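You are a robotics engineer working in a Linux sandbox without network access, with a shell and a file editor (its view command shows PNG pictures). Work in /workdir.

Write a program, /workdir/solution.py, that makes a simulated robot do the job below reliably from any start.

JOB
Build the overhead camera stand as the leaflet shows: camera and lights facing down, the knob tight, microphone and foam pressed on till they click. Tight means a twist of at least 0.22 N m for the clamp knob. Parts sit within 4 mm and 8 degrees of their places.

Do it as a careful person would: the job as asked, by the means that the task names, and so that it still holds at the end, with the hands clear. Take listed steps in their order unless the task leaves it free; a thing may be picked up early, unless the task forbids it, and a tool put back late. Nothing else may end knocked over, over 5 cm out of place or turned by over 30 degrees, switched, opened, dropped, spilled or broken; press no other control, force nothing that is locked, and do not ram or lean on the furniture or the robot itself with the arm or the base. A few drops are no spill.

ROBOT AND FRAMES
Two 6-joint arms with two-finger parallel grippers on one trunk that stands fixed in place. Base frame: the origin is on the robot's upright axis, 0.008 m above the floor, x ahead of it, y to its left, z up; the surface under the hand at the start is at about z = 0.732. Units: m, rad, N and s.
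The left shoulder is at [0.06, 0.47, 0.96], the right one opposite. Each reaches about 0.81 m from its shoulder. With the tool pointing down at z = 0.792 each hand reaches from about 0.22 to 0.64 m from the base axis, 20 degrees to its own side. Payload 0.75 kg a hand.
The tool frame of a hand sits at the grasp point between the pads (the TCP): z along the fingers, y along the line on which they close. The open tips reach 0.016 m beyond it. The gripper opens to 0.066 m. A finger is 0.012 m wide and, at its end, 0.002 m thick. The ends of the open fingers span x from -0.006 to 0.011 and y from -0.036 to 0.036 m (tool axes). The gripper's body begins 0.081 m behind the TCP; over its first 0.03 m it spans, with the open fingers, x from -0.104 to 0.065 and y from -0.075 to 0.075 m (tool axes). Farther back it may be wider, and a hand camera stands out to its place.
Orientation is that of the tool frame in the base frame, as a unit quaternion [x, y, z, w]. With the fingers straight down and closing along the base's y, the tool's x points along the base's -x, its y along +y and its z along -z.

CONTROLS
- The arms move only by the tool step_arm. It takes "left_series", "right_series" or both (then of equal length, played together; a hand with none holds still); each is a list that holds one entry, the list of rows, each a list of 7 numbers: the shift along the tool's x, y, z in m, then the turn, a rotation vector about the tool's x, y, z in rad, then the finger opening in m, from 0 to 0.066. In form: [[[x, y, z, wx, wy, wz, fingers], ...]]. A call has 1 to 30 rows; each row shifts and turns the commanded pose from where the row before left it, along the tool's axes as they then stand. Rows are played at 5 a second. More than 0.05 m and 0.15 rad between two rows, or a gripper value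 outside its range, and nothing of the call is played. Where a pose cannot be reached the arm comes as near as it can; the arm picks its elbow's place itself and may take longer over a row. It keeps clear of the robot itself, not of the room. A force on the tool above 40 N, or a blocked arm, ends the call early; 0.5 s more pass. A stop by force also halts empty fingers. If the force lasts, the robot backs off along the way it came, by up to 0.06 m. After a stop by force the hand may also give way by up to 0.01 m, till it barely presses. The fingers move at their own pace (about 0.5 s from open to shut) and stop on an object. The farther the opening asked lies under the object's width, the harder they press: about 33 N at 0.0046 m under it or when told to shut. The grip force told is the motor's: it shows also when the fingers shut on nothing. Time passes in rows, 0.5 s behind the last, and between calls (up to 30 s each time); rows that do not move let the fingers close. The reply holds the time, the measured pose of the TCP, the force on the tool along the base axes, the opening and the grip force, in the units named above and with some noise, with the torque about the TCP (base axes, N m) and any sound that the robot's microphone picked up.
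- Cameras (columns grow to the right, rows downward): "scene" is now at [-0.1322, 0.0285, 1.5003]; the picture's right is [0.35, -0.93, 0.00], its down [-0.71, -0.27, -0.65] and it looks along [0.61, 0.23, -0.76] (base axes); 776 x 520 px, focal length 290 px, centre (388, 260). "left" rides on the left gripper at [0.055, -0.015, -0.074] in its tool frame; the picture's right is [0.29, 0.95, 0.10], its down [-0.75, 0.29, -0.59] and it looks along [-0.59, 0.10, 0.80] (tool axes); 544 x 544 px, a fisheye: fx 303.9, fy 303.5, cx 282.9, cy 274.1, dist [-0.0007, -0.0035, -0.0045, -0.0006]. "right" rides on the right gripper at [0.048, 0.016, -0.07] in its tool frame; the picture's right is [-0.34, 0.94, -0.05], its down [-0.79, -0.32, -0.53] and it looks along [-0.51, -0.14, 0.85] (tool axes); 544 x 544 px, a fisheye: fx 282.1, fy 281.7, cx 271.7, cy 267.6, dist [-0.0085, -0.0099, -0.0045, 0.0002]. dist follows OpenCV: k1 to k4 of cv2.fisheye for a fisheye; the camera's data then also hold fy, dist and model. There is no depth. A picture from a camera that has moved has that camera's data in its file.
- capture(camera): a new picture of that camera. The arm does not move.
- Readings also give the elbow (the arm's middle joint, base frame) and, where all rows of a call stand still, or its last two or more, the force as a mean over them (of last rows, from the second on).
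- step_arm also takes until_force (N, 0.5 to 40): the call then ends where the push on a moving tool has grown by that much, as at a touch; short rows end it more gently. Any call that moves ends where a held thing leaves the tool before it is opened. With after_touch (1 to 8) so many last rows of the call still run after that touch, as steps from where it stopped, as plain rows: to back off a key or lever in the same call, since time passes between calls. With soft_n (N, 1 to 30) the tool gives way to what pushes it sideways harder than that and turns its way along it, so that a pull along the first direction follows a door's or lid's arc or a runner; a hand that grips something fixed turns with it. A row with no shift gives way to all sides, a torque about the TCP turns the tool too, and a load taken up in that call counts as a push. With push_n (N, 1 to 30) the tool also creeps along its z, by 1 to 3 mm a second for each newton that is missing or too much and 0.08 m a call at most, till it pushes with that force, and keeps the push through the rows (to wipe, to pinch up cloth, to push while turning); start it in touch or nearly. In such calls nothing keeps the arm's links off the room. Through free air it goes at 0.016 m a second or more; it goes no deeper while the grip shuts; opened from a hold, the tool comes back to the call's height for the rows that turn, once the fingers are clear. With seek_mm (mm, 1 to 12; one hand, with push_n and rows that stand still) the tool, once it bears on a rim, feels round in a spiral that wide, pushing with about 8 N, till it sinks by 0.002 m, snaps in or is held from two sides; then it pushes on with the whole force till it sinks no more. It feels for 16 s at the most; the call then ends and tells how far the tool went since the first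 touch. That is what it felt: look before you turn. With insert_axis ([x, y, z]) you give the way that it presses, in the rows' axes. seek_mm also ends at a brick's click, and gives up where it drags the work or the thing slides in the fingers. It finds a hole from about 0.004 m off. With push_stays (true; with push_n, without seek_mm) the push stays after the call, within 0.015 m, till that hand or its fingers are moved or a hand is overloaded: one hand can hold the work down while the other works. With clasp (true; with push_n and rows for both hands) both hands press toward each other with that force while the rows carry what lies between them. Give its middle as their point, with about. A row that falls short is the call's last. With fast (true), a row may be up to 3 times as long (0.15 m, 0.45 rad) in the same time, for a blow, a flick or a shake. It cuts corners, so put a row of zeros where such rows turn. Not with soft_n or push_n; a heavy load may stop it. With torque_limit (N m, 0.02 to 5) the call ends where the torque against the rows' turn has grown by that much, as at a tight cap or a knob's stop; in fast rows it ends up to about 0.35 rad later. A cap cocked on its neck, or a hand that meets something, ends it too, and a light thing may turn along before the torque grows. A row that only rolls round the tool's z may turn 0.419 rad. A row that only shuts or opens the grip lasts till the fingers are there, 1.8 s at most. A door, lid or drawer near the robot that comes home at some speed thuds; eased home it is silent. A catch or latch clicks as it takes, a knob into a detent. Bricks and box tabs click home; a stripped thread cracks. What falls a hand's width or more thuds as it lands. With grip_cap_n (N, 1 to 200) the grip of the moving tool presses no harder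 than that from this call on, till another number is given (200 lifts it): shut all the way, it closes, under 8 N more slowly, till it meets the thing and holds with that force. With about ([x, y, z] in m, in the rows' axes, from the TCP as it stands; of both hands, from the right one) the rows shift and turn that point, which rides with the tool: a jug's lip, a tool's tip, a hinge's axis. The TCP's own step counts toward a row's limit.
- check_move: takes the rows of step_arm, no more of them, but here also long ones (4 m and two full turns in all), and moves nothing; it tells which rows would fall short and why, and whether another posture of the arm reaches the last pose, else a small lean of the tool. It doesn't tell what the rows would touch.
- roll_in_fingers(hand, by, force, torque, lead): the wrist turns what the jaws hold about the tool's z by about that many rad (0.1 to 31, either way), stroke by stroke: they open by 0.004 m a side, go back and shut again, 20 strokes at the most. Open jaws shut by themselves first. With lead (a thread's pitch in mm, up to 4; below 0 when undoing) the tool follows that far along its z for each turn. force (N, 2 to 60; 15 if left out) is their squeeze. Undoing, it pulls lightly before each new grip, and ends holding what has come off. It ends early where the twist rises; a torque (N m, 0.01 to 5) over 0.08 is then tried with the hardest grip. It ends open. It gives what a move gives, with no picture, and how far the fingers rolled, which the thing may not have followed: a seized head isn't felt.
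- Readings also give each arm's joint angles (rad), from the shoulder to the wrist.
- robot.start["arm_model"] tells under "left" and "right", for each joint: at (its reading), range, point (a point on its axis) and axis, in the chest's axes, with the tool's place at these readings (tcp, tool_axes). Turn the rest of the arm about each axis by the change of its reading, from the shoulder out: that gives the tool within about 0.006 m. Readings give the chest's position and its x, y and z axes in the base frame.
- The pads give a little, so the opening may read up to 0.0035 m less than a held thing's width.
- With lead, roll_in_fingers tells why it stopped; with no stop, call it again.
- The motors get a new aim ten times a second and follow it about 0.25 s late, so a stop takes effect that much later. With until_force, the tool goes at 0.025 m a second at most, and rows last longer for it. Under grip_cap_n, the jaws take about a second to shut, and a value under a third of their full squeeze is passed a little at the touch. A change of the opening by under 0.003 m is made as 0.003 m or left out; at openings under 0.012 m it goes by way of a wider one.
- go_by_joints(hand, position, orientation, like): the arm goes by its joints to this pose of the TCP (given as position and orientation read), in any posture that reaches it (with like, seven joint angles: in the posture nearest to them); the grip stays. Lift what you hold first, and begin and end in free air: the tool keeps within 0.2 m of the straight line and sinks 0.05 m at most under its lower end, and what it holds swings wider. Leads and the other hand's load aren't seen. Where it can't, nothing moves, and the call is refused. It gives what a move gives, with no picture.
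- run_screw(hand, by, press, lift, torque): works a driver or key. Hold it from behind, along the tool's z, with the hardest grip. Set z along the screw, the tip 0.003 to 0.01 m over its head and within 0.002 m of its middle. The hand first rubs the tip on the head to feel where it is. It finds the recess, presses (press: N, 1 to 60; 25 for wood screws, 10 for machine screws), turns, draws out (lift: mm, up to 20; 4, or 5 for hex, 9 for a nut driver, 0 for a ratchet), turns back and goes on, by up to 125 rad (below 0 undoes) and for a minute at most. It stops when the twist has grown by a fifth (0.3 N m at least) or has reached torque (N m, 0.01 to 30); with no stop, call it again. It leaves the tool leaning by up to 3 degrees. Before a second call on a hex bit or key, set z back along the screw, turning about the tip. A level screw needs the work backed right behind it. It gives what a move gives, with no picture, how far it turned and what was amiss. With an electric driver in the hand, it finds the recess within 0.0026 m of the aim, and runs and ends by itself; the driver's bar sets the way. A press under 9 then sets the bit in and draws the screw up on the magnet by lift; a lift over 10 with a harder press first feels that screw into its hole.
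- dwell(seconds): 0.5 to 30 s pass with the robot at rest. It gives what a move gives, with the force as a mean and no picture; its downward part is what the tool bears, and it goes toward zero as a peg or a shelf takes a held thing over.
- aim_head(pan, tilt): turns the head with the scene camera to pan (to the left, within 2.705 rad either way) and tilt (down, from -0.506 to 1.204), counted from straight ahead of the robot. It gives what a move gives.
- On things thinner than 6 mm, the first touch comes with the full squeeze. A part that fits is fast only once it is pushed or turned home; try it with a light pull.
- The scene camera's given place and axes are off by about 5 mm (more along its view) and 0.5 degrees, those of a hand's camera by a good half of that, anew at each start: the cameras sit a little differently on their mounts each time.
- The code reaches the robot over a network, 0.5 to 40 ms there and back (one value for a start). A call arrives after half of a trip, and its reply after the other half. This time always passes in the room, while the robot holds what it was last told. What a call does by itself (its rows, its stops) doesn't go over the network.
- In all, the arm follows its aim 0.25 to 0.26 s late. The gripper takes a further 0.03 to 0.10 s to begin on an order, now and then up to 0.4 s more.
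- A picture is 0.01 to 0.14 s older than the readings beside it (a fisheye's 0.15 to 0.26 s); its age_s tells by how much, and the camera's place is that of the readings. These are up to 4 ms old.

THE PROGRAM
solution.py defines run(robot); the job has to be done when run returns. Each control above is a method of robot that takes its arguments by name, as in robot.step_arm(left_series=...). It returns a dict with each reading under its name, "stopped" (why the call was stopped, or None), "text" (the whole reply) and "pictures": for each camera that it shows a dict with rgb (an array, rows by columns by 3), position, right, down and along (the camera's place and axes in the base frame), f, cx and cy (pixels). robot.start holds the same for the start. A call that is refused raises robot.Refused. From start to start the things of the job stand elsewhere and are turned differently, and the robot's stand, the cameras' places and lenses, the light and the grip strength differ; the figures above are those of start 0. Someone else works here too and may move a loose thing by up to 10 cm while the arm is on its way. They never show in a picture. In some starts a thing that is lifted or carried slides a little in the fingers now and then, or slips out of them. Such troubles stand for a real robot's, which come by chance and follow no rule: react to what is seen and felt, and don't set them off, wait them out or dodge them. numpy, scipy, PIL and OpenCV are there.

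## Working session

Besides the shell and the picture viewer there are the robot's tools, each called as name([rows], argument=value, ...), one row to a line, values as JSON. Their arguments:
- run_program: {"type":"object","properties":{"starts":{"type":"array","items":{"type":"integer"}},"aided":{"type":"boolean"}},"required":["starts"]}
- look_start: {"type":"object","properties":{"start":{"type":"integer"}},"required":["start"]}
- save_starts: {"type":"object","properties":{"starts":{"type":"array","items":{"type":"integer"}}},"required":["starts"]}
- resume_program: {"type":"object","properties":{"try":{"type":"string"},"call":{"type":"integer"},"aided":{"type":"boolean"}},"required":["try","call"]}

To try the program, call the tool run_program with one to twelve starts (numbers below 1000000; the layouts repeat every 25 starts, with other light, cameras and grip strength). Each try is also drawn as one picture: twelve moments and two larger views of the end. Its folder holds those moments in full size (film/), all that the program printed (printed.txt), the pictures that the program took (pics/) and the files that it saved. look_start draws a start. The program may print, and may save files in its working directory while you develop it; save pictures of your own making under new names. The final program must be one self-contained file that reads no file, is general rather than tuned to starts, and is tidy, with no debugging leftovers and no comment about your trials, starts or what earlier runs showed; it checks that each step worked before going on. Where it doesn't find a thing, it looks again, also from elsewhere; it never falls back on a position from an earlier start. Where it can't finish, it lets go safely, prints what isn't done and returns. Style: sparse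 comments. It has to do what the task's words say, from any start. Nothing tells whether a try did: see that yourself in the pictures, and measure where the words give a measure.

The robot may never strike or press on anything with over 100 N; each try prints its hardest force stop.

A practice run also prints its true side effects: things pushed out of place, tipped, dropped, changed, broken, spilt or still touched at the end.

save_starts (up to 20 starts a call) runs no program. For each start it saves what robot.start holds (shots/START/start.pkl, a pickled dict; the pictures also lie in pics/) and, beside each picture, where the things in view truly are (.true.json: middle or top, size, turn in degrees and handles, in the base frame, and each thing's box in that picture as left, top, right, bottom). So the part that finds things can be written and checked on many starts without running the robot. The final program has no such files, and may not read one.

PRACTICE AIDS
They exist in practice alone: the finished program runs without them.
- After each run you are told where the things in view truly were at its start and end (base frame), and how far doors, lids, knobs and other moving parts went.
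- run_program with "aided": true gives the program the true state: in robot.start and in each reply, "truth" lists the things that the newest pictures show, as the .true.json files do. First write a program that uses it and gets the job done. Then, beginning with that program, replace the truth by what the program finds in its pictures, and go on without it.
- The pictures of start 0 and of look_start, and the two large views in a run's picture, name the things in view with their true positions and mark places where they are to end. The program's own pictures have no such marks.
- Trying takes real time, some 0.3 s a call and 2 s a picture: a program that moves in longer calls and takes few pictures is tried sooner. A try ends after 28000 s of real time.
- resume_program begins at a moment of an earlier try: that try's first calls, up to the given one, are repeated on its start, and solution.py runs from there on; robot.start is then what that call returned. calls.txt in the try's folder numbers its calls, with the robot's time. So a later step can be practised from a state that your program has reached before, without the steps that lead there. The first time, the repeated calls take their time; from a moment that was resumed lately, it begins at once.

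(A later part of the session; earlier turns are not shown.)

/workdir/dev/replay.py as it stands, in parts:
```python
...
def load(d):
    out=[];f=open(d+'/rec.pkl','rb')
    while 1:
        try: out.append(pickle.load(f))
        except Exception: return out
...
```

```bash
cd /workdir && cat src/c_parts.py src/h_plan.py
```

```text
# ---------------------------------------------------------------- the kit
# Sizes in mm. Each part's z is up as built, its y points to the stand's rear and its origin is at its foot.

COLOURS = ("dark", "pale", "red", "orange", "yellow", "green", "blue", "steel")


def draw_board(m):
    m.box(-400, 400, -160, 160, -8, 0, foot=False)
    ribs = [(x, y, 20, 3) for x in (-350, -190) for y in (36, 82)] + [(x, 108, 4, 12) for x in (-330, -210)]
    for x, y, a, b in ribs + [(180, 63, 18, 3), (180, -110, 30, 3), (279, -103, 6, 15), (325, -103, 2, 15)]:
        m.box(x - a, x + a, y - b, y + b, 0.7, 8)
    m.round(8, 0, 7, -235, -30, rims=())


def draw_leaflet(m):
    face = unit([0, -270, 130])
    corners = [(-213, 0, 0), (213, 0, 0), (213, 130, 270), (-213, 130, 270)]
    for a, b in zip(corners, np.roll(corners, -1, 0)):
        m.segment(a, b, face, face)
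    m.solid(corners + [(-213, 196, 0), (213, 196, 0)])
    m.paint("pale", [(x, 130 * u, 270 * u) for x in (-195, -100, 0, 100, 195) for u in (0.06, 0.3, 0.6, 0.85)], face)


def draw_base(m):
    m.outline(-10.1, 10.1, -10.1, 10.1, 66.1, sunk=True)
    for x in range(-80, 81, 20):
        m.segment((x, -144, 12), (x, -20, 12), line=True)
    for y in range(-132, -31, 20):
        m.segment((-92, y, 12), (92, y, 12), line=True)
    m.fillet = 1
    m.box(-99.85, 99.85, -151.8, 27.8, 2.1, 12)
    m.box(-18.8, 18.8, -18.8, 18.8, 12, 67.7, foot=False)
    m.tray(62, 0, 28.6, 19.6, 12, 18.7)
    m.paint("dark", [(x, y, 12) for x in (-90, -50, 50, 90) for y in (-142, -82, -42, 23)])


def draw_post(m):
    m.box(-10, 10, -10, 10, 0, 150.3)
    m.box(-6, 6, -6, 6, 150.3, 207, foot=False)
    m.round(3.75, 207, 222.7, rims=(1,))
    for side in spins(4)[:, :3, 0]:
        m.paint("steel", [(10 if z < 150 else 6) * side + z * Z for z in range(8, 205, 16)], side)


def draw_hub(m, height, colour):
    m.box(-13.95, 13.95, -13.95, 13.95, 0.3, height - 0.3)
    for z, face in ((0.3, -1), (height - 0.3, 1)):
        m.outline(-6.15, 6.15, -6.15, 6.15, z, face)
        m.paint_ring(colour, 11, z, face, n=8)
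    for side in spins(4)[:, :3, 0]:
        m.paint(colour, [14 * side + k * np.cross(side, Z) + height / 2 * Z for k in (-8, 8)], side)


def draw_yoke(m):
    draw_hub(m, 22, "red")
    m.box(-92, 92, -28, -13.95, 0.3, 7.4)
    for k in (-1, 1):
        m.box(68 * k, 92 * k, -53, -28, 0.3, 7.4)
        m.box(58 * k, 102 * k, -97, -53, 0.3, 7.4)
        for z, face in ((0.3, -1), (7.4, 1)):
            m.circle(80 * k, -75, 15.45, z, face)
            m.paint("red", [(x * k, y, z) for x, y in ((25, -21), (55, -21), (80, -21), (80, -45), (64, -91),
                                                      (96, -91), (64, -59), (96, -59))], face * Z)


def draw_boom(m):
    draw_hub(m, 22, "blue")
    m.box(-12, 12, 13.95, 69.7, 0.3, 7.6)
    m.box(-12, 12, -76.2, -13.95, 0.3, 7.6)
    m.box(-32.8, 32.8, -123.8, -76.2, 0.3, 7)
    m.round(3.6, 7.6, 31.3, y=56, rims=(1,))
    m.round(3.2, 7.6, 17, y=-48, rims=(1,))
    m.tray(0, -100, 32.8, 23.8, 7, 13.6)
    for z, face in ((0.3, -1), (7.6, 1)):
        m.circle(12, -100, 12.45, min(z, 7), face)
        m.paint("blue", [(x, y, z) for x in (-8, 8) for y in (64, 30, -30, -65)]
                + [(-22, -88, z), (-22, -112, z), (-8, -100, z), (24, -116, z), (24, -84, z)], face * Z)


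def draw_spacer(m):
    draw_hub(m, 14, "dark")


def draw_ring(m, radius, height, bore, colour):
    m.round(radius, 0, height)
    m.paint_ring(colour, radius, height / 2, 0)
    for z, face in ((0, -1), (height, 1)):
        m.circle(0, 0, bore, z, face)
        m.paint_ring(colour, 0.7 * radius, z, face)


def draw_washer(m):
    draw_ring(m, 12, 3, 4.3, "steel")


def draw_weight(m):
    draw_ring(m, 18.9, 17.9, 4.5, "yellow")


def draw_knob(m):
    m.prism(17 * spins(6)[:, :2, 0], 8, 20)
    m.round(9, 0, 8, rims=(-1,))
    m.circle(0, 0, 4.15, 20)
    m.paint_ring("dark", 10, 20)
    m.paint_ring("dark", 12, 8, -1)
    m.paint_ring("dark", 14.8, 14, 0, n=6)


def draw_puck(m):
    m.round(20, 9.7, 27.8, rims=(-1,))
    m.circle(0, 0, 15.2, 9.7, -1)
    m.circle(0, 0, 5.1, 28.2)
    m.fillet = 1.5
    m.round(15.05, 0, 9.7, rims=(-1,))
    m.fillet = 2.7
    m.circle(0, 0, 20, 27.8, wall=1)
    m.paint_ring("dark", 13, 27.8)
    m.paint_ring("dark", 20, 18, 0)
    m.paint_ring("yellow", 2, 28, n=4)
    m.paint_ring("pale", 14.8, 4, 0)
    m.paint_ring("pale", 8, 0, -1)


def draw_battery(m):
    m.outline(-10.1, 10.1, -4.65, 4.65, 18.2)
    m.fillet = 2.1
    m.box(-25, 25, -16, 16, 0, 18)
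    for colour, z, face in (("pale", 18.2, 1), ("green", 0, -1)):
        m.paint(colour, [(x, y, z) for x in np.linspace(-7, 7, 6) for y in (-2, 0, 2)], face * Z)
    for k in (-1, 1):
        m.paint("green", [(x, y, 9 + 9 * k) for x in (-18, 0, 18) for y in (-11, 11)], k * Z)
        m.paint("green", [(x, 16 * k, 9) for x in (-18, 0, 18)], k * Y)
        m.paint("green", [(25 * k, y, 9) for y in (-9, 9)], k * X)


def draw_camera(m):
    m.round(11.7, 0, 7, x=12, rims=(-1,))
    m.outline(-25, 16.2, -16.1, 16.1, 30.9)
    m.circle(22.35, 8.9, 3.15, 30.9)
    m.fillet = 2.1
    m.box(-29, 29, -20, 20, 7, 30.5)
    m.paint("dark", [(x, y, 31) for x in (-21, -5, 10) for y in (-10, 10)])
    m.paint("pale", [(22, y, 30.5) for y in (-14, -8, -2)])
    m.paint_ring("red", 0.5, 31, x=22.35, y=8.9, n=2)
    for k in (-1, 1):
        m.paint("pale", [(x, 20 * k, 20) for x in (-18, 0, 18)], k * Y)
        m.paint("pale", [(29 * k, y, 20) for y in (-10, 10)], k * X)
        m.paint("pale", [(x, 10 * k, 7) for x in (-22, -10)], -Z)


def draw_microphone(m):
    m.round(9, 0, 26)
    m.round(5.9, 26, 37, rims=(-1,))
    m.round(5.9, 37, 39, top=4, rims=(1,))
    m.circle(0, 0, 3.6, 0, -1)
    for colour, radius, z in (("pale", 9, 6), ("pale", 9, 19), ("dark", 5.9, 30), ("dark", 5.9, 35)):
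        m.paint_ring(colour, radius, z, 0)
    m.paint_ring("dark", 2, 39, n=3)


def draw_foam(m):
    m.round(12, 18.5, 23.6, top=9.2, rims=(1,))
    m.circle(0, 0, 6.25, 0, -1)
    m.fillet = 0.8
    m.round(12, 0, 18.5, rims=(-1,))
    for radius, z, face in ((12, 5, 0), (12, 15, 0), (5, 23.6, 1), (9, 0, -1)):
        m.paint_ring("orange", radius, z, face)


def finger_shape(opening):
    m = Shape(1, 1.5)
    for k in (-1, 1):
        a, b, c, d, e, f, g, h, *root = (np.array([x, k * (y + opening / MM / 2), z]) for x, y, z in (
            (-1.5, -0.1, 16), (8.6, -0.1, 16), (-17.6, 4.3, -30), (17.2, 4.8, -30), (8.6, 1.45, 16), (17.2, 22.7, -30),
            (-1.5, 1.45, 16), (-17.6, 22.7, -30), (-24, 2, -54), (-24, 24, -54), (22, 2, -42), (22, 25, -42),
            (30, 0, -53), (30, 24, -53), (24, 0, -80), (24, 24, -80)))
        flank = unit(np.cross(Y, b - d))
        m.segment(a, c, -k * Y, -X)
        m.segment(b, d, -k * Y, flank)
        m.segment(e, f, flank, k * unit(np.cross(e - f, X)))
        m.segment(a, b, -k * Y, Z)
        m.solid([a, b, c, d, e, f, g, h])
        m.solid([c, d, f, h] + root[:4])
        m.solid(root)
    return m.finish(prune=False)


class Kind:
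    """What a part looks like, where it goes and how it may be held.

    seat: the part that carries it and its place there; rise: how far above that it first meets its seat,
    of which lead is a loose fit; drop: how far above its seat it has to be let go; clicks: it is a push fit;
    sides: turns about z that leave it the same (0: round); flips: it fits either way up;
    floors: how many of its solids are too flat to hide anything;
    grips: middle, closing axis and width of each pinch, with how far the fingertips reach past the middle.
    """

    def __init__(self, draw, colours, seat=None, rise=0, sides=1, grips=(), flips=False, pitch=1.5,
                 lead=0, drop=0, clicks=False, floors=0):
        self.draw, self.seat, self.sides, self.grips, self.pitch = draw, seat, sides, grips, pitch
        self.heights, self.clicks, self.floors = np.array([rise, rise - lead, drop]) * MM, clicks, floors
        self.colours = [COLOURS.index(colour) for colour in colours.split()]
        self.keyed = sides in (1, 2, 4)
        self.twins = spins(sides or 24)
        if flips:
            self.twins = np.concatenate([self.twins, self.twins @ turn(0, np.pi)])


HUB_GRIPS = [((0, -1, 12), X, 28, 7), ((0, 0, 16), Y, 28, 4), ((0, 0, 17), X, 28, 2)]
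PUCK_GRIPS = [((0, 0, 19), Y, 40, 4), ((0, 0, 22), Y, 40, 2)]
KIT = {
    "board": Kind(draw_board, "", pitch=5, floors=12),
    "leaflet": Kind(draw_leaflet, "pale", pitch=7),
    "base": Kind(draw_base, "dark", pitch=3, floors=1),
    "post": Kind(draw_post, "pale", ("base", 0, 0, 12), 55.5, 4,
                 [((0, 0, z), Y, 20, b) for z, b in ((100, 6), (125, 6), (78, 5), (110, 2), (140, 2), (50, 2), (25, 2))],
                 pitch=2.5),
    "yoke": Kind(draw_yoke, "red", ("post", 0, 0, 150.2), 72.8, 1,
                 HUB_GRIPS + [((x, -21, 4), Y, 14, 2) for x in (-40, 40)], pitch=3, lead=16),
    "spacer": Kind(draw_spacer, "dark", ("post", 0, 0, 172.3), 50.7, 4, [((0, 0, 7), Y, 28, 2), ((0, 0, 11), Y, 28, 1)],
                   flips=True, lead=16),
    "boom": Kind(draw_boom, "blue", ("post", 0, 0, 186.4), 36.6, 1,
                 HUB_GRIPS + [((0, y, 4), X, 24, 2) for y in (-30, -62)], pitch=2.5, lead=16),
    "washer": Kind(draw_washer, "pale", ("post", 0, 0, 208.4), 14.6, 0, [((0, 0, 1.5), Y, 24, b) for b in (2.5, 0.9)],
                   flips=True, drop=4),
    "knob": Kind(draw_knob, "dark", ("post", 0, 0, 211.4), 11.6, 6,
                 [((0, 0, z), axis, 33.5, b) for z, b in ((14, 5), (16, 2)) for axis in (Y, X)]),
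    "battery": Kind(draw_battery, "green", ("base", 62, 0, 13.8), 5.2, 2,
                    [((0, 0, 11), Y, 32, 2), ((0, 0, 12), X, 50, 2)] + [((x, 0, 13), Y, 32, 2) for x in (-16, 16)]
                    + [((0, y, 13), X, 50, 2) for y in (-10, 10)]),
    "first light": Kind(draw_puck, "dark", ("yoke", 80, -75, -2.2), 9.5, 0, PUCK_GRIPS),
    "second light": Kind(draw_puck, "dark", ("yoke", -80, -75, -2.2), 9.5, 0, PUCK_GRIPS),
    "weight": Kind(draw_weight, "yellow", ("boom", 0, 56, 8), 24, 0, [((0, 0, 9), Y, 38, 3), ((0, 0, 13), Y, 38, 2)],
                   flips=True),
    "camera": Kind(draw_camera, "pale dark", ("boom", 0, -100, 1), 6.8, 1,
                   [((0, 0, 22), Y, 40, 4), ((0, 0, 23), X, 58, 4)] + [((x, 0, 24), Y, 40, 3) for x in (-15, 15)]),
    "microphone": Kind(draw_microphone, "pale dark", ("boom", 0, -48, 8), 10, 0,
                       [((0, 0, z), Y, 18, b) for z, b in ((16, 4), (20, 2), (8, 2))], clicks=True),
    "foam": Kind(draw_foam, "orange", ("microphone", 0, 0, 26.7), 12.3, 0, [((0, 0, 12), Y, 24, 5), ((0, 0, 15), Y, 24, 2)],
                 clicks=True),
}


# ---------------------------------------------------------------- grasps

GAPS = np.array([14, 10, 7]) * MM       # how much wider than a part the fingers open, from roomy to tight
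HOVERS = np.array([22, 15, 9]) * MM     # how high above a place a part is brought before it is lowered
SKEWS = np.array([0, -15, 15, -30, 30]) * DEG


class Grasp:
    """The tool's pose in a part's frame, with the part's width between the fingers."""

    def __init__(self, T, width, cost=0.0, firm=True):
        self.T, self.width, self.cost, self.firm = T, width, cost, firm
        self.openings = np.minimum(width + GAPS, WIDEST)

    def fits(self, thing):
        balls = np.vstack([hand_balls(self.openings[0]), hand_balls(self.width + (1.5 if self.firm else 7) * MM)])
        return (depth_in(thing.shape.solids, apply(self.T, balls[:, :3])) + balls[:, 3]).max() < 0


def grasps_of(thing, scale, rough):
    """The pinches of a part at every lean of the hand. Rough ones are skewed and serve only to carry it."""
    grasps, kind = [], thing.kind
    for rank, (middle, axis, width, beyond) in enumerate(kind.grips):
        for y, skewed in itertools.product((axis, -axis)[:1 + kind.sides % 2], SKEWS if rough and kind.keyed else [0]):
            upright = pose(p=np.array(middle) * scale * MM) @ turn(2, skewed) @ pose(np.c_[np.cross(y, -Z), y, -Z])
            back = pose(p=np.array([-3.5, 0, beyond - 16 - 11 * abs(skewed)]) * MM)
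            tools = upright @ turn(1, np.arange(-180, 180, 2.5 if rough and not skewed else 7.5) * DEG) @ back
            grasps += [Grasp(T, width * scale * MM * (1 + 0.7 * abs(skewed)), 0.6 * rank + 6 * abs(skewed), not skewed)
                       for T in tools]
    return grasps


class Place:
    """A pose of a part, with what it costs each arm to have it there in each grasp."""

    def __init__(self, thing, T, rise=0.0, drop=0.0, cost=0.0):
        self.T, self.rise, self.drop, self.cost = T, rise, drop, cost
        self.poses = T @ thing.twins

    def rate(self, arm, grasps, floor):
        """Costs by grasp, twin and wrist posture, leaving obstacles aside."""
        tools = self.poses @ np.array([grasp.T for grasp in grasps])[:, None]
        lean = angle(tools[..., :3, 2], -Z)
        usable = lean < np.where(tools[..., 2, 3] - floor > 0.08, 95 * DEG, 62 * DEG)
        usable &= norm(apply(tools, -LINKS[6]) - arm.shoulder[:3, 3], axis=-1) < 0.605
        cost = np.full(lean.shape + (2,), np.inf, np.float32)
        T = tools[usable]
        q, above = arm.postures(T), arm.postures(moved(T, (self.rise + HOVERS[0]) * Z))
        cost[usable] = (np.maximum(strain(q), 0.7 * strain(above)) + (lean[usable, None] / (32 * DEG)) ** 2
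                        + np.where(abs(q - above).max(-1) < 1, 0, np.inf))
        return cost

    def room(self, space, tools, opening, hover):
        """The hand's clearance at the place and on its ways in and out."""
        tools = moved(tools, self.drop * Z)
        ways = [tools @ pose(p=-u * hover * Z) for u in (0, 1, 2.2)]
        ways += [moved(tools, u * (self.rise - self.drop + hover) * Z) for u in (0.5, 1)]
        return space.around_hand(np.array(ways), opening).min(0)

    def crowding(self, space, grasp, twins):
        """What the obstacles add to those costs."""
        tools = self.poses[twins] @ grasp.T
        roomy, tight = (self.room(space, tools, grasp.openings[k], HOVERS[k]) for k in (0, -1))
        tight = np.minimum(tight, 0.3 * space.around_forearm(space.arm.postures(tools)[:, 0]))
        cost = 3 * np.exp(-np.maximum(tight, -MM) / (1.5 * MM)) + 1.5 * np.exp(-np.maximum(roomy, 0) / (2 * MM))
        cost += 3 * (space.around_hand(tools @ pose(p=-0.07 * Z), grasp.openings[-1]) < 0)
        return np.where(tight > -MM, cost, np.inf)


class Stance:
    """One way of having a part at a place: the arm, its grasp and posture, and the part's pose."""

    def __init__(self, place, space, grasp, twin, branch, cost):
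        self.place, self.arm, self.grasp, self.twin, self.cost = place, space.arm, grasp, twin, cost
        self.T = place.poses[twin]
        tool = self.T @ grasp.T
        self.q = self.arm.postures(tool)[branch]
        self.opening, self.hover = max(itertools.product(grasp.openings, HOVERS), key=lambda pair: (
            min(place.room(space, tool, *pair), 2.5 * MM) + 0.1 * sum(pair)))


class Planner:
    """Finds the cheapest chain of grasps that brings a part to one of its goals, by way of other places."""

    REGRIP = 5.0

    def __init__(self, world, thing, goals, stops=(), lift=0.0, rough=False):
        self.thing, self.spaces = thing, {arm: Space(world, arm, [thing], alone=True) for arm in world.arms}
        grasps = grasps_of(thing, world.scale, rough)
        self.holder = thing.parent if thing.parent in world.arms else None
        if self.holder:
            grasps.append(Grasp(inv(thing.local), self.holder.grasp.width, np.inf, self.holder.grasp.firm))
        self.holds = list(itertools.product(world.arms, grasps))
        self.places = [*goals, *stops] + ([] if self.holder else [Place(thing, thing.pose, lift)])
        self.goals = len(goals)
        self.tables = [np.concatenate([place.rate(arm, grasps, world.table_height) for arm in world.arms])
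                       for place in self.places]
        self.best = np.array([table.min((1, 2)) for table in self.tables])
        self.best[:self.goals, [not grasp.firm for _, grasp in self.holds]] = np.inf
        self.effort = np.array([grasp.cost + thing.mistrust(grasp.T) for grasp in grasps] * 2)
        self.checked, self.stances = set(), []

    def chain(self):
        """The cheapest list of (place, hold) by the present costs."""
        extra = np.array([place.cost for place in self.places])
        taking = self.best + self.effort
        remaining = np.where(np.arange(len(self.places)) < self.goals, extra, np.inf)
        for _ in range(4):
            holding = (self.best + remaining[:, None]).min(0)
            remaining[self.goals:] = (extra + self.REGRIP + (taking + holding).min(1))[self.goals:]
        holding = (self.best + remaining[:, None]).min(0)
        links, place = [], len(self.places) - 1
        if self.holder:
            hold = max(i for i, (arm, _) in enumerate(self.holds) if arm is self.holder)
            place, total = (self.best[:, hold] + remaining).argmin(), holding[hold]
            links.append((place, hold))
        else:
            total = remaining[place] - self.REGRIP
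        while np.isfinite(total) and place >= self.goals:
            hold = (taking[place] + holding).argmin()
            links.append((place, hold))
            place = (self.best[:, hold] + remaining).argmin()
            links.append((place, hold))
        return links, total

    def solve(self):
        """Checks the cheapest chains for obstacles till one stands, and returns its cost."""
        while True:
            links, total = self.chain()
            if not np.isfinite(total):
                return total
            if self.checked.issuperset(links):
                for p, h in links:
                    (arm, grasp), choice = self.holds[h], divmod(self.tables[p][h].argmin(), 2)
                    self.stances.append(Stance(self.places[p], self.spaces[arm], grasp, *choice, self.best[p, h]))
                return total
            for p, h in set(links) - self.checked:
                (arm, grasp), costs = self.holds[h], self.tables[p][h]
                twins = np.flatnonzero(np.isfinite(costs).any(1))
                costs[twins] += self.places[p].crowding(self.spaces[arm], grasp, twins)[:, None]
                self.best[p, h] = costs.min()
                self.checked.add((p, h))
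                if np.isfinite(grasp.cost) and not grasp.fits(self.thing):
                    self.best[:, h] = np.inf
```

```bash
cd /workdir && cat dev/dbg.py dev/main.py dev/ck.py dev/ed.py mk.sh; cat dev/an40.py; cat dev/p25.sh
```

```text
# ---- development only
import pickle, time, os, sys
cv2.setNumThreads(1)
np.set_printoptions(suppress=True, linewidth=200, precision=3)
_n = [0]; _lf = []; _clock = [0, 0]
def _draw(v, items, size=400, crop=True):
    im = (255 * (v.image[..., ::-1].clip(0, 255) / 255.) ** .7).astype('u1')
    al = np.vstack(list(items) + [np.zeros((0, 2))])
    if crop and len(al): c = (al.min(0) + al.max(0)) / 2; r = (al.max(0) - al.min(0)).max() / 2 + 35
    else: c = np.array(im.shape[1::-1]) / 2; r = c.max()
    z = size / 2 / r
    im = cv2.warpAffine(im, np.array([[z, 0, size / 2 - z * c[0]], [0, z, size / 2 - z * c[1]]]), (size, size), flags=cv2.INTER_CUBIC)
    for u in (al - c) * z + size / 2: cv2.circle(im, (int(u[0] * 16), int(u[1] * 16)), 8, (0, 255, 0), -1, cv2.LINE_AA, 4)
    return im
def _save(v, items, tag, **k):
    os.makedirs('dbg', exist_ok=True); _n[0] += 1
    im = _draw(v, items, **k); cv2.putText(im, '%d %s' % (_n[0], tag), (4, 16), 0, .55, (0, 255, 255), 1, cv2.LINE_AA)
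    cv2.imwrite('dbg/%04d.jpg' % _n[0], im); return _n[0]
def _f(x):
    if isinstance(x, np.ndarray): return '[' + ' '.join(('%.3f' if abs(x).max() < 1.3 and len(x) < 4 else '%.1f') % y for y in x.ravel()) + ']'
    if isinstance(x, (list, tuple)): return '(' + ' '.join(map(_f, x)) + ')'
    return '%.4g' % x if isinstance(x, (float, np.floating)) else str(x)
def log(*a):
    if not _lf: _lf.append(open('log.txt', 'w'))
    print(_clock[0], *map(_f, a), file=_lf[0], flush=True)
def log_match(w, v, th, m, tag, good):
    if m.count < 6: return
    n = _save(v, [v.edges(th.shape, m.M)[1]], '%s %s %.2f' % (v.camera.name[0], th.name, m.score))
    log('    see', n, v.camera.name[0], th.name, tag, 'ok' if good else 'BAD', '%.2f n%d s%.0f' % (m.score, m.count, m.surprise),
        gap(inv(v.pose) @ th.pose @ pose(p=th.shape.middle), m.M @ pose(p=th.shape.middle)) * 1000 if th.known else '')
def log_view(v, things, tag):
    v.blockers = []; log('    view', _save(v, [v.edges(t.shape, inv(v.pose) @ t.pose)[1] for t in things], tag, size=700), tag)
def log_arm(a, tag, *rest):
    log('  ', a.name[0], tag, *rest, 'F', a.force * 1.0, 'w %.1f' % (a.width * 1000), a.reply.get('heard', ''))
class Recorder:
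    def __init__(s, robot):
        s._r = robot; s.start = robot.start; s.Refused = robot.Refused; s._f = open('rec.pkl', 'wb'); s._put('start', {}, robot.start)
    def _put(s, name, k, r):
        if isinstance(r, dict): r = dict(r, pictures={c: {a: b for a, b in p.items() if a != 'rgb'} for c, p in r.get('pictures', {}).items()})
        pickle.dump((name, k, r), s._f); s._f.flush()
    def __getattr__(s, name):
        def call(**k):
            _clock[0] += 1
            try: r = getattr(s._r, name)(**k)
            except s.Refused as e: s._put(name, k, str(e)); log('REFUSED', name, e); raise
            s._put(name, k, r); _clock[1] = r.get('time_s', _clock[1])
            if r.get('heard') or r.get('stopped'): log('EVENT', r.get('heard'), r.get('stopped'))
            for a in ('left', 'right'):
                if norm(r.get(a + '_wrist_force', 0)) > 18: log('FORCE', a, r[a + '_wrist_force'])
            return r
        return call
class _P(pickle.Pickler):
    def persistent_id(s, o):
        if isinstance(o, Recorder): return 'robot'
        if isinstance(o, Kind): return 'K' + [n for n in KIT if KIT[n] is o][0]
        if isinstance(o, type) and globals().get(o.__name__) is o and o.__module__ == Kind.__module__: return 'C' + o.__name__
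def log_checkpoint(b, tag):
    os.makedirs('ck', exist_ok=True); _P(open('ck/%d.pkl' % _clock[0], 'wb')).dump(b)
    log('=====', tag, 't %.0f cpu %.0f' % (_clock[1], time.process_time()))
def restore(path, robot):
    class U(pickle.Unpickler):
        def persistent_load(s, i): return robot if i == 'robot' else KIT[i[1:]] if i[0] == 'K' else globals()[i[1:]]
    b = U(open(path, 'rb')).load(); b.world.redraw(); _clock[0] = int(os.path.basename(path)[:-4]); return b
_run = run
def run(robot):
    r = Recorder(robot)
    if robot.start['time_s'] > 1:
        import json
        b = restore(json.load(open('/workdir/tmp/resume.json'))['ck'], r)
        b.prepare = lambda: None
        class Again:
            def __new__(c, robot): globals()['Builder'] = type(b); return b
        _ck = log_checkpoint
        def prepare(): del b.prepare
        b.prepare = prepare; globals()['Builder'] = Again
    _run(r); log('===== END t %.0f cpu %.0f' % (_clock[1], time.process_time()))
exec(open('/workdir/dev/data.py').read())
sys.path.insert(0,'/workdir/dev');import replay
def ck(run,n):
    n=max(int(os.path.basename(f)[:-4]) for f in glob.glob('/workdir/runs/%s/ck/*.pkl'%run) if int(os.path.basename(f)[:-4])<=n)
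    class U(pickle.Unpickler):
        def persistent_load(s,i): return None if i=='robot' else KIT[i[1:]] if i[0]=='K' else globals()[i[1:]]
    b=U(open('/workdir/runs/%s/ck/%d.pkl'%(run,n),'rb')).load();b.world.redraw();return b
@functools.lru_cache(4)
def rec(run): return replay.load('/workdir/runs/'+run)
def pic(b,run,n):
    R=rec(run);n=next(i for i in range(n,len(R)) if R[i][0]=='capture');c=R[n][1]['camera'];k=sum(isinstance(r,dict) and c in r['pictures'] for _,_,r in R[:n])
    f=sorted(glob.glob('/workdir/runs/%s/pics/*_%s.png'%(run,c)),key=lambda f:int(os.path.basename(f).split('_')[0]))[k];p=dict(R[n][2]['pictures'][c],rgb=cv2.imread(f)[...,::-1].copy())
    for a in b.arms:
        a.read(next(r for _,_,r in R[n::-1] if isinstance(r,dict) and a.name+'_joint angles' in r))
    class F:
        def capture(camera): return {'pictures':{c:p}}
        def dwell(seconds): return b.arms[0].reply
    b.world.robot=F;v=b.world.capture(b.world.head if c=='scene' else b.arms[c=='right']);v.rgb=p['rgb'];return v
def overlay(b,v,things,size=500):
    im=cv2.resize((255*(v.rgb/255.)**.75).astype('u1'),None,fx=2,fy=2,interpolation=cv2.INTER_CUBIC)
    for t in things:
        if t.known:
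            for u in v.edges(t.shape,b.world.expect(v,t)[0])[1]: cv2.circle(im,(int(u[0]*32+8),int(u[1]*32+8)),20,(0,255,0),-1,cv2.LINE_AA,4)
    return im
_ck=ck
def ck(run,n):
    b=_ck(run,n);b.world.rest=None
    for a in b.arms: a.signs=np.array([-a.side,1,1,-a.side,1,-a.side])
    return b
def mview(o):
    class C: q=None;white=o['white']
    rgb=cv2.imread(o['meta']['file'])[...,::-1].copy();v=View(dict(o['meta'],rgb=rgb),C);v.rgb=rgb;v.blockers=np.split(o['blockers'].astype(float),np.cumsum(o['sizes'])[:-1]);return v
def crop(v,uvs,size=370,pad=14):
    al=uvs[0];c=(al.min(0)+al.max(0))/2;r=np.ptp(al,axis=0).max()/2+pad;z=size/2/r
    im=cv2.warpAffine((255*(v.rgb/255.)**.7).astype('u1'),np.array([[z,0,size/2-z*c[0]],[0,z,size/2-z*c[1]]]),(size,size),flags=cv2.INTER_CUBIC)
    for uv,col in zip(uvs,((255,0,255),(0,255,255))):
        for u in (uv-c)*z+size/2: cv2.circle(im,(int(u[0]*16),int(u[1]*16)),12,col,-1,cv2.LINE_AA,4)
    return im
def shape_of(name,scale,draw=None):
    m=Shape(scale,KIT[name].pitch);(draw or KIT[name].draw)(m);return m.finish()
def dumps(): return [dict(o,run=os.path.basename(f)[2:-4]) for f in sorted(glob.glob('/workdir/tmp/m_*.pkl')) for o in pickle.load(open(f,'rb'))]
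def ed(f,*pairs):
    p='/workdir/'+(f if '/' in f else 'src/'+f);s=open(p).read()
    for a,b in zip(pairs[::2],pairs[1::2]):
        assert s.count(a)==1,(f,s.count(a),a)
        s=s.replace(a,b)
    open(p,'w').write(s)
def between(f,a,b,new):
    p='/workdir/'+(f if '/' in f else 'src/'+f);s=open(p).read();assert s.count(a)==1,(f,s.count(a),a)
    i=s.index(a);j=s.index(b,i+1) if b else len(s)
    open(p,'w').write(s[:i]+new+s[j:])
#!/bin/bash
cd /workdir; cat src/[a-z]_*.py dev/dbg.py "$@" > solution.py; python3 -m py_compile solution.py
exec(open('/workdir/dev/ck.py').read())
b=ck('021_start73',513);t=b.things['knob'];print([np.round(R[2],2) for R in t.rests]);print(b.world.table_height,b.leaflet.pose[:3,3])
R=rec('021_start73');ims=[]
for n in range(513):
    if R[n][0]=='capture' and R[n][1]['camera']!='scene':
        v=pic(b,'021_start73',n);P=apply(inv(v.pose),[.619,.049,b.world.table_height+.012]);b.world.obscure(v,t)
        if norm(P)<.3 and v.shows(P[None])[0]:
            u=v.project(P);ims.append(crop(v,[np.array([u-45,u+45])],250));cv2.putText(ims[-1],'%d %.2f'%(n,norm(P)),(3,13),0,.5,(255,0,0))
mont(ims[:12],(250,250))
cd /workdir;(python3 dev/plan25.py "range(0,25,2)" "$@" > tmp/p0.txt 2>&1 &  python3 dev/plan25.py "range(1,25,2)" "$@" > tmp/p1.txt 2>&1; wait); sort -n tmp/p0.txt tmp/p1.txt
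```

```bash
cd /workdir && cat dev/data.py | head -40; cat src/b_shape.py; ls shots | tr '\n' ' '; python3 - <<'E'
import json,glob
for f in sorted(glob.glob('shots/*/pics/*scene*.true.json'),key=lambda f:int(f.split('/')[1])):
    d=json.load(open(f))
    th=d if isinstance(d,list) else d.get('things',d)
    for t in th:
        if 'knob' in str(t.get('name')): print(f.split('/')[1],{k:v for k,v in t.items() if k!='box'})
E
```

```text
exec(open('/workdir/dev/lib.py').read())
NAMES={'stand base':'base','post':'post','lamp yoke':'yoke','spacer block':'spacer','boom':'boom','washer':'washer','counterweight':'weight','camera':'camera','puck light':'first light','spare battery':'battery','clamp knob':'knob','microphone':'microphone','foam windshield':'foam'}
STARTS=[1,7,10,11,14,22,23,24,30,34]
def raw(st): return pickle.load(open('/workdir/runs/016_start%d/views.pkl'%st,'rb'))
def mont(ims,size,name='/workdir/tmp/a.png',tags=None,W=1500):
    ims=[cv2.resize(np.ascontiguousarray(i),size,interpolation=cv2.INTER_AREA) for i in ims];c=min(len(ims),W//size[0])
    for i,t in zip(ims,tags or []): cv2.putText(i,str(t),(3,13),0,.42,(255,255,0),1,cv2.LINE_AA)
    while len(ims)%c: ims.append(ims[0]*0)
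    cv2.imwrite(name,np.vstack([np.hstack(ims[i:i+c]) for i in range(0,len(ims),c)])[...,::-1])
class FakeRobot:
    def __init__(s,st): s.start=pickle.load(open('/workdir/runs/016_start%d/rec.pkl'%st,'rb'))[2]
def setup(st):
    d=raw(st);r=FakeRobot(st);arms={n:Arm(r,n,k) for n,k in(('left',1),('right',-1))}
    T={n:Thing(n,KIT[n]) for n in KIT};w=World(r,list(arms.values()),list(T.values()));w.scale=d['scale'];w.redraw()
    for n,a in arms.items(): a.__dict__.update(d['arms'][n]);a.q=a.home
    w.P[:49,:49]=d['P'][:49,:49];w.put(T['base'],d['base'],doubt_of(.001,.003));w.table_height=d['base'][2,3]-.008
    V=[]
    for v in d['views']:
        a=arms[v['arm']];a.q=v['q'];a.width=v['width'];x=View(v['picture'],a);x.tag={'puck':'first light','puck2':'second light'}.get(v['tag'],v['tag']);x.rgb=v['picture']['rgb'];V.append(x);a.q=a.home
    tr={}
    for t in d['truth']:
        n=NAMES.get(t['name'],t['name']);tr['second light' if n in tr else n]=t
    sys.path.insert(0,'/workdir/dev');import replay
    for _,_,x in replay.load('/workdir/runs/016_start%d'%st):
        for t in x.get('truth',[]):
            if t['name'] not in NAMES: tr[t['name']]=t
    off=T['base'].middle-tr['base']['centre']-1.2*MM*Z
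    for t in tr.values():
        if 'centre' in t: t['at']=t['centre']+off
    w.head.mount=camera_pose(d['scene']);sc=View(d['scene'],w.head);sc.rgb=d['scene']['rgb']
    for c,v in((w.head,sc),*[(v.camera,v) for v in V if v.tag=='cal'][::3]):
        x=v.sample(v.spots(T['base'].shape,inv(v.pose)@T['base'].pose)[0][None])[0];c.white=np.median(x/x.mean(1,keepdims=True),0)
    return w,T,V,sc,tr
def crop(v,items,size=150,pad=14):
    al=np.vstack(items);c=(al.min(0)+al.max(0))/2;r=np.ptp(al,axis=0).max()/2+pad;z=size/2/r
    im=cv2.warpAffine((255*(v.rgb/255.)**.75).astype('u1'),np.array([[z,0,size/2-z*c[0]],[0,z,size/2-z*c[1]]]),(size,size),flags=cv2.INTER_CUBIC)
    for u in (al-c)*z+size/2: cv2.circle(im,(int(u[0]*16),int(u[1]*16)),4,(0,255,0),-1,cv2.LINE_AA,4)
    return im
def furnish(w,T,tr):
    t=tr['camera stand leaflet'];l=T['leaflet'];l.size=t['size'][0]/.427/w.scale;w.redraw();R=rot(Z*t['yaw']*DEG);w.put(l,l.around(t['at'],R),doubt_of(.005,.01))


# ---------------------------------------------------------------- shapes

class Shape:
    """A part as convex solids, sampled edges and coloured spots. Built in mm, kept in m."""

    def __init__(self, scale, pitch=2.0):
        self.k, self.pitch, self.fillet = scale * MM, pitch, 0
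        self.edges = np.zeros((0, 14))      # point, tangent, two face normals, drawn (1) or sunk (-1), fillet
        self.spots = np.zeros((0, 7))       # point, normal, colour
        self.solids, self.corners, self.cones = [], [], []

    def _edge(self, points, tangents, n1, n2, line=False):
        rows = np.zeros((len(points), 14))
        rows[:, :3], rows[:, 3:6], rows[:, 6:9], rows[:, 9:12] = points * self.k, tangents, n1, n2
        rows[:, 12:] = line, self.fillet * self.k
        self.edges = np.vstack([self.edges, rows])

    def segment(self, a, b, n1=Z, n2=Z, line=False):
        a, b = np.array(a, float), np.array(b, float)
        length = norm(b - a)
        n = int(np.ceil(2 * (length / self.pitch) ** 0.7))
        end = min(0.3, (1.5 + 0.6 * self.fillet) / length)
        self._edge(a + np.linspace(end, 1 - end, n)[:, None] * (b - a), unit(b - a), n1, n2, line)

    def circle(self, x, y, r, z, face=1, wall=0):
        n = int(np.ceil(4 * (np.pi * r / self.pitch) ** 0.7)) + 4
        a = np.arange(n) * 2 * np.pi / n
        out = np.c_[np.cos(a), np.sin(a), 0 * a]
        self._edge([x, y, z] + r * out, np.cross(Z, out), face * Z, wall * out if wall else face * Z)

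    def outline(self, x0, x1, y0, y1, z, face=1, sunk=False):
        ring = [(x0, y0, z), (x1, y0, z), (x1, y1, z), (x0, y1, z)]
        for a, b in zip(ring, np.roll(ring, -1, 0)):
            self.segment(a, b, face * Z, face * Z, -sunk)

    def solid(self, corners):
        corners = np.array(corners, float) * self.k
        self.corners.append(corners)
        self.solids.append(np.unique(ConvexHull(corners).equations.round(7), axis=0))

    def prism(self, ring, z0, z1, foot=True):
        ring = np.c_[ring, np.zeros(len(ring))]
        after = np.roll(ring, -1, 0)
        walls = unit(np.cross(after - ring, Z))
        for a, b, wall, before in zip(ring, after, walls, np.roll(walls, 1, 0)):
            self.segment(a + z1 * Z, b + z1 * Z, Z, wall)
            if foot:
                self.segment(a + z0 * Z, b + z0 * Z, -Z, wall)
            self.segment(a + z0 * Z, a + z1 * Z, before, wall)
        self.solid(np.vstack([ring + z0 * Z, ring + z1 * Z]))

    def box(self, x0, x1, y0, y1, z0, z1, foot=True):
        (x0, x1), (y0, y1) = sorted((x0, x1)), sorted((y0, y1))
        self.prism([(x0, y0), (x1, y0), (x1, y1), (x0, y1)], z0, z1, foot)

    def tray(self, x, y, half_x, half_y, z0, z1, wall=2.8):
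        for k in (-1, 1):
            self.box(x + k * half_x, x + k * (half_x - wall), y - half_y, y + half_y, z0, z1, foot=False)
            for j in (-1, 1):
                self.box(x + k * (half_x - wall), x + k * 0.46 * half_x, y + j * half_y, y + j * (half_y - wall),
                         z0, z1, foot=False)

    def round(self, r, z0, z1, x=0, y=0, top=None, rims=(-1, 1)):
        top = top or r
        for face in rims:
            self.circle(x, y, *((top, z1) if face > 0 else (r, z0)), face, 1)
        self.cones.append(np.array([x, y, r, top, z0, z1]) * self.k)
        self.solid([(x + s * np.cos(a), y + s * np.sin(a), z)
                    for a in np.arange(12) * np.pi / 6 for s, z in ((r, z0), (top, z1))])

    def paint(self, colour, points, normals=Z):
        rows = np.zeros((len(points), 7))
        rows[:, :3], rows[:, 3:6], rows[:, 6] = np.array(points) * self.k, normals, COLOURS.index(colour)
        self.spots = np.vstack([self.spots, rows])

    def paint_ring(self, colour, r, z, face=1, x=0, y=0, n=10):
        a = (np.arange(n) + 0.5) * 2 * np.pi / n
        out = np.c_[np.cos(a), np.sin(a), 0 * a]
        self.paint(colour, [x, y, z] + r * out, face * Z if face else out)

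    def finish(self, prune=True):
        """Drops the edges that lie inside the part or on a joint between its solids."""
        e, keep = self.edges, np.ones(len(self.edges), bool)
        n1, n2 = e[:, 6:9], e[:, 9:12]
        for probe in (0.6 * n1 - 0.2 * n2, 0.6 * n2 - 0.2 * n1):
            keep &= depth_in(self.solids, e[:, :3] + probe * MM) < 0
        self.edges = e[keep | (e[:, 12] < 0) | (not prune)]
        self.points = np.vstack(self.corners)
        self.middle = (self.points.min(0) + self.points.max(0)) / 2
        self.radius = norm(self.points - self.middle, axis=1).max()
        return self

    def seen_from(self, eye):
        """The edge samples that show from a point given in the part's frame; only creases keep their fillet."""
        rows = [self.edges]
        for x, y, r0, r1, z0, z1 in self.cones:
            d = norm(eye[:2] - [x, y])
            r = r0 + (r1 - r0) * (eye[2] - z0) / (z1 - z0)
            if d < 1.15 * abs(r) or d < 0.3 * abs(eye[2] - z0):
                continue
            u = np.linspace(0.15, 0.85, max(2, int((z1 - z0) / self.k / self.pitch)))[:, None]
            for side in (-1, 1):
                out = rot(Z * (heading(eye - [x, y, 0]) + side * np.arccos(r / d)))[:, 0]
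                a, b = [x, y, z0] + r0 * out, [x, y, z1] + r1 * out
                rows.append(np.c_[a + u * (b - a), np.tile(np.r_[unit(b - a), out, out, 0, 0], (len(u), 1))])
        e = np.vstack(rows)
        ray, n1, n2 = unit(eye - e[:, :3]), e[:, 6:9], e[:, 9:12]
        f1, f2, flat = ((a * b).sum(1, keepdims=True) for a, b in ((ray, n1), (ray, n2), (n1, n2)))
        shows = (np.maximum(f1, f2)[:, 0] > 0.12) | (np.arange(len(e)) >= len(self.edges))
        shows[shows] = ~hidden(self.solids, eye, (e[:, :3] + 1.5 * MM * n1 * (e[:, 12:13] < 0))[shows], -0.25 * MM)
        crest = unit(np.where(f1 * f2 < 0, n1 * abs(f2) + n2 * abs(f1), n1 + n2))
        e[:, :3] += e[:, 13:] * (crest - (n1 + n2) / (1 + flat))
        e[:, 13:] *= f1 * f2 > 0
        return e[shows]


def stack(solids):
    return np.vstack(solids), np.cumsum([0] + [len(s) for s in solids[:-1]])


def placed(solids, T):
    back = inv(T)
    return [s @ back for s in solids]


def depth_in(solids, points):
    """How deep each point lies in the nearest solid; negative outside."""
    planes, starts = stack(solids)
    return -np.maximum.reduceat(points @ planes[:, :3].T + planes[:, 3], starts, 1).min(1)


def hidden(solids, eye, points, margin):
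    if not solids or not len(points):
        return np.zeros(len(points), bool)
    planes, starts = stack(solids)
    slope = ((points - eye) @ planes[:, :3].T).astype(np.float32) + 1e-12
    t = (margin - planes[:, :3] @ eye - planes[:, 3]).astype(np.float32) / slope
    enter = np.maximum.reduceat(np.where(slope < 0, t, 0), starts, 1)
    leave = np.minimum.reduceat(np.where(slope > 0, t, 1), starts, 1)
    return (np.maximum(enter, 0) < np.minimum(leave, 1)).any(1)
0 1 10 11 12 13 14 15 16 17 18 19 2 20 21 22 23 24 3 4 5 6 7 8 9 0 {'name': 'clamp knob', 'centre': [0.28, 0.228, 0.742], 'size': [0.033, 0.033, 0.02], 'yaw': 5.0, 'tilt': 0, 'foot_top_z': [0.732, 0.752]}
1 {'name': 'clamp knob', 'centre': [0.369, 0.18, 0.759], 'size': [0.032, 0.032, 0.019], 'yaw': -30.0, 'tilt': 0, 'foot_top_z': [0.749, 0.768]}
2 {'name': 'clamp knob', 'centre': [0.309, 0.427, 0.767], 'size': [0.033, 0.033, 0.019], 'yaw': 147.0, 'tilt': 0, 'foot_top_z': [0.757, 0.776]}
3 {'name': 'clamp knob', 'centre': [0.525, 0.11, 0.754], 'size': [0.033, 0.033, 0.019], 'yaw': -147.0, 'tilt': 0, 'foot_top_z': [0.745, 0.764]}
4 {'name': 'clamp knob', 'centre': [0.516, 0.178, 0.757], 'size': [0.033, 0.033, 0.02], 'yaw': 24.0, 'tilt': 0, 'foot_top_z': [0.747, 0.767]}
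5 {'name': 'clamp knob', 'centre': [0.455, 0.227, 0.76], 'size': [0.031, 0.031, 0.018], 'yaw': 50.0, 'tilt': 0, 'foot_top_z': [0.75, 0.769]}
6 {'name': 'clamp knob', 'centre': [0.602, 0.161, 0.762], 'size': [0.032, 0.032, 0.019], 'yaw': -30.0, 'tilt': 0, 'foot_top_z': [0.753, 0.772]}
7 {'name': 'clamp knob', 'centre': [0.361, 0.276, 0.754], 'size': [0.032, 0.032, 0.019], 'yaw': -129.0, 'tilt': 0, 'foot_top_z': [0.744, 0.763]}
8 {'name': 'clamp knob', 'centre': [0.423, 0.484, 0.748], 'size': [0.034, 0.034, 0.02], 'yaw': -72.0, 'tilt': 0, 'foot_top_z': [0.738, 0.758]}
9 {'name': 'clamp knob', 'centre': [0.477, 0.389, 0.758], 'size': [0.032, 0.032, 0.019], 'yaw': 59.0, 'tilt': 0, 'foot_top_z': [0.749, 0.767]}
10 {'name': 'clamp knob', 'centre': [0.631, 0.079, 0.759], 'size': [0.032, 0.032, 0.019], 'yaw': -120.0, 'tilt': 0, 'foot_top_z': [0.749, 0.768]}
11 {'name': 'clamp knob', 'centre': [0.297, 0.14, 0.757], 'size': [0.034, 0.034, 0.02], 'yaw': -86.0, 'tilt': 47, 'foot_top_z': [0.734, 0.78]}
12 {'name': 'clamp knob', 'centre': [0.366, 0.392, 0.755], 'size': [0.033, 0.033, 0.019], 'yaw': 63.0, 'tilt': 0, 'foot_top_z': [0.746, 0.765]}
13 {'name': 'clamp knob', 'centre': [0.5, 0.022, 0.75], 'size': [0.034, 0.034, 0.02], 'yaw': -28.0, 'tilt': 0, 'foot_top_z': [0.74, 0.76]}
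14 {'name': 'clamp knob', 'centre': [0.618, 0.197, 0.767], 'size': [0.033, 0.033, 0.02], 'yaw': -141.0, 'tilt': 0, 'foot_top_z': [0.757, 0.777]}
15 {'name': 'clamp knob', 'centre': [0.599, 0.412, 0.76], 'size': [0.034, 0.034, 0.02], 'yaw': 143.0, 'tilt': 0, 'foot_top_z': [0.75, 0.77]}
16 {'name': 'clamp knob', 'centre': [0.385, 0.2, 0.76], 'size': [0.033, 0.033, 0.019], 'yaw': 169.0, 'tilt': 0, 'foot_top_z': [0.75, 0.77]}
17 {'name': 'clamp knob', 'centre': [0.501, 0.37, 0.756], 'size': [0.032, 0.032, 0.019], 'yaw': 45.0, 'tilt': 0, 'foot_top_z': [0.747, 0.766]}
18 {'name': 'clamp knob', 'centre': [0.336, 0.519, 0.752], 'size': [0.033, 0.033, 0.019], 'yaw': -113.0, 'tilt': 0, 'foot_top_z': [0.742, 0.762]}
19 {'name': 'clamp knob', 'centre': [0.525, 0.333, 0.754], 'size': [0.032, 0.032, 0.019], 'yaw': -93.0, 'tilt': 0, 'foot_top_z': [0.744, 0.763]}
20 {'name': 'clamp knob', 'centre': [0.553, 0.269, 0.756], 'size': [0.034, 0.034, 0.02], 'yaw': -45.0, 'tilt': 0, 'foot_top_z': [0.746, 0.766]}
21 {'name': 'clamp knob', 'centre': [0.301, 0.457, 0.748], 'size': [0.033, 0.033, 0.019], 'yaw': -146.0, 'tilt': 0, 'foot_top_z': [0.738, 0.757]}
22 {'name': 'clamp knob', 'centre': [0.436, 0.347, 0.767], 'size': [0.033, 0.033, 0.019], 'yaw': 115.0, 'tilt': 0, 'foot_top_z': [0.758, 0.777]}
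23 {'name': 'clamp knob', 'centre': [0.619, 0.049, 0.744], 'size': [0.034, 0.034, 0.02], 'yaw': -162.0, 'tilt': 47, 'foot_top_z': [0.722, 0.767]}
24 {'name': 'clamp knob', 'centre': [0.386, 0.188, 0.76], 'size': [0.033, 0.033, 0.019], 'yaw': -118.0, 'tilt': 0, 'foot_top_z': [0.751, 0.77]}
```

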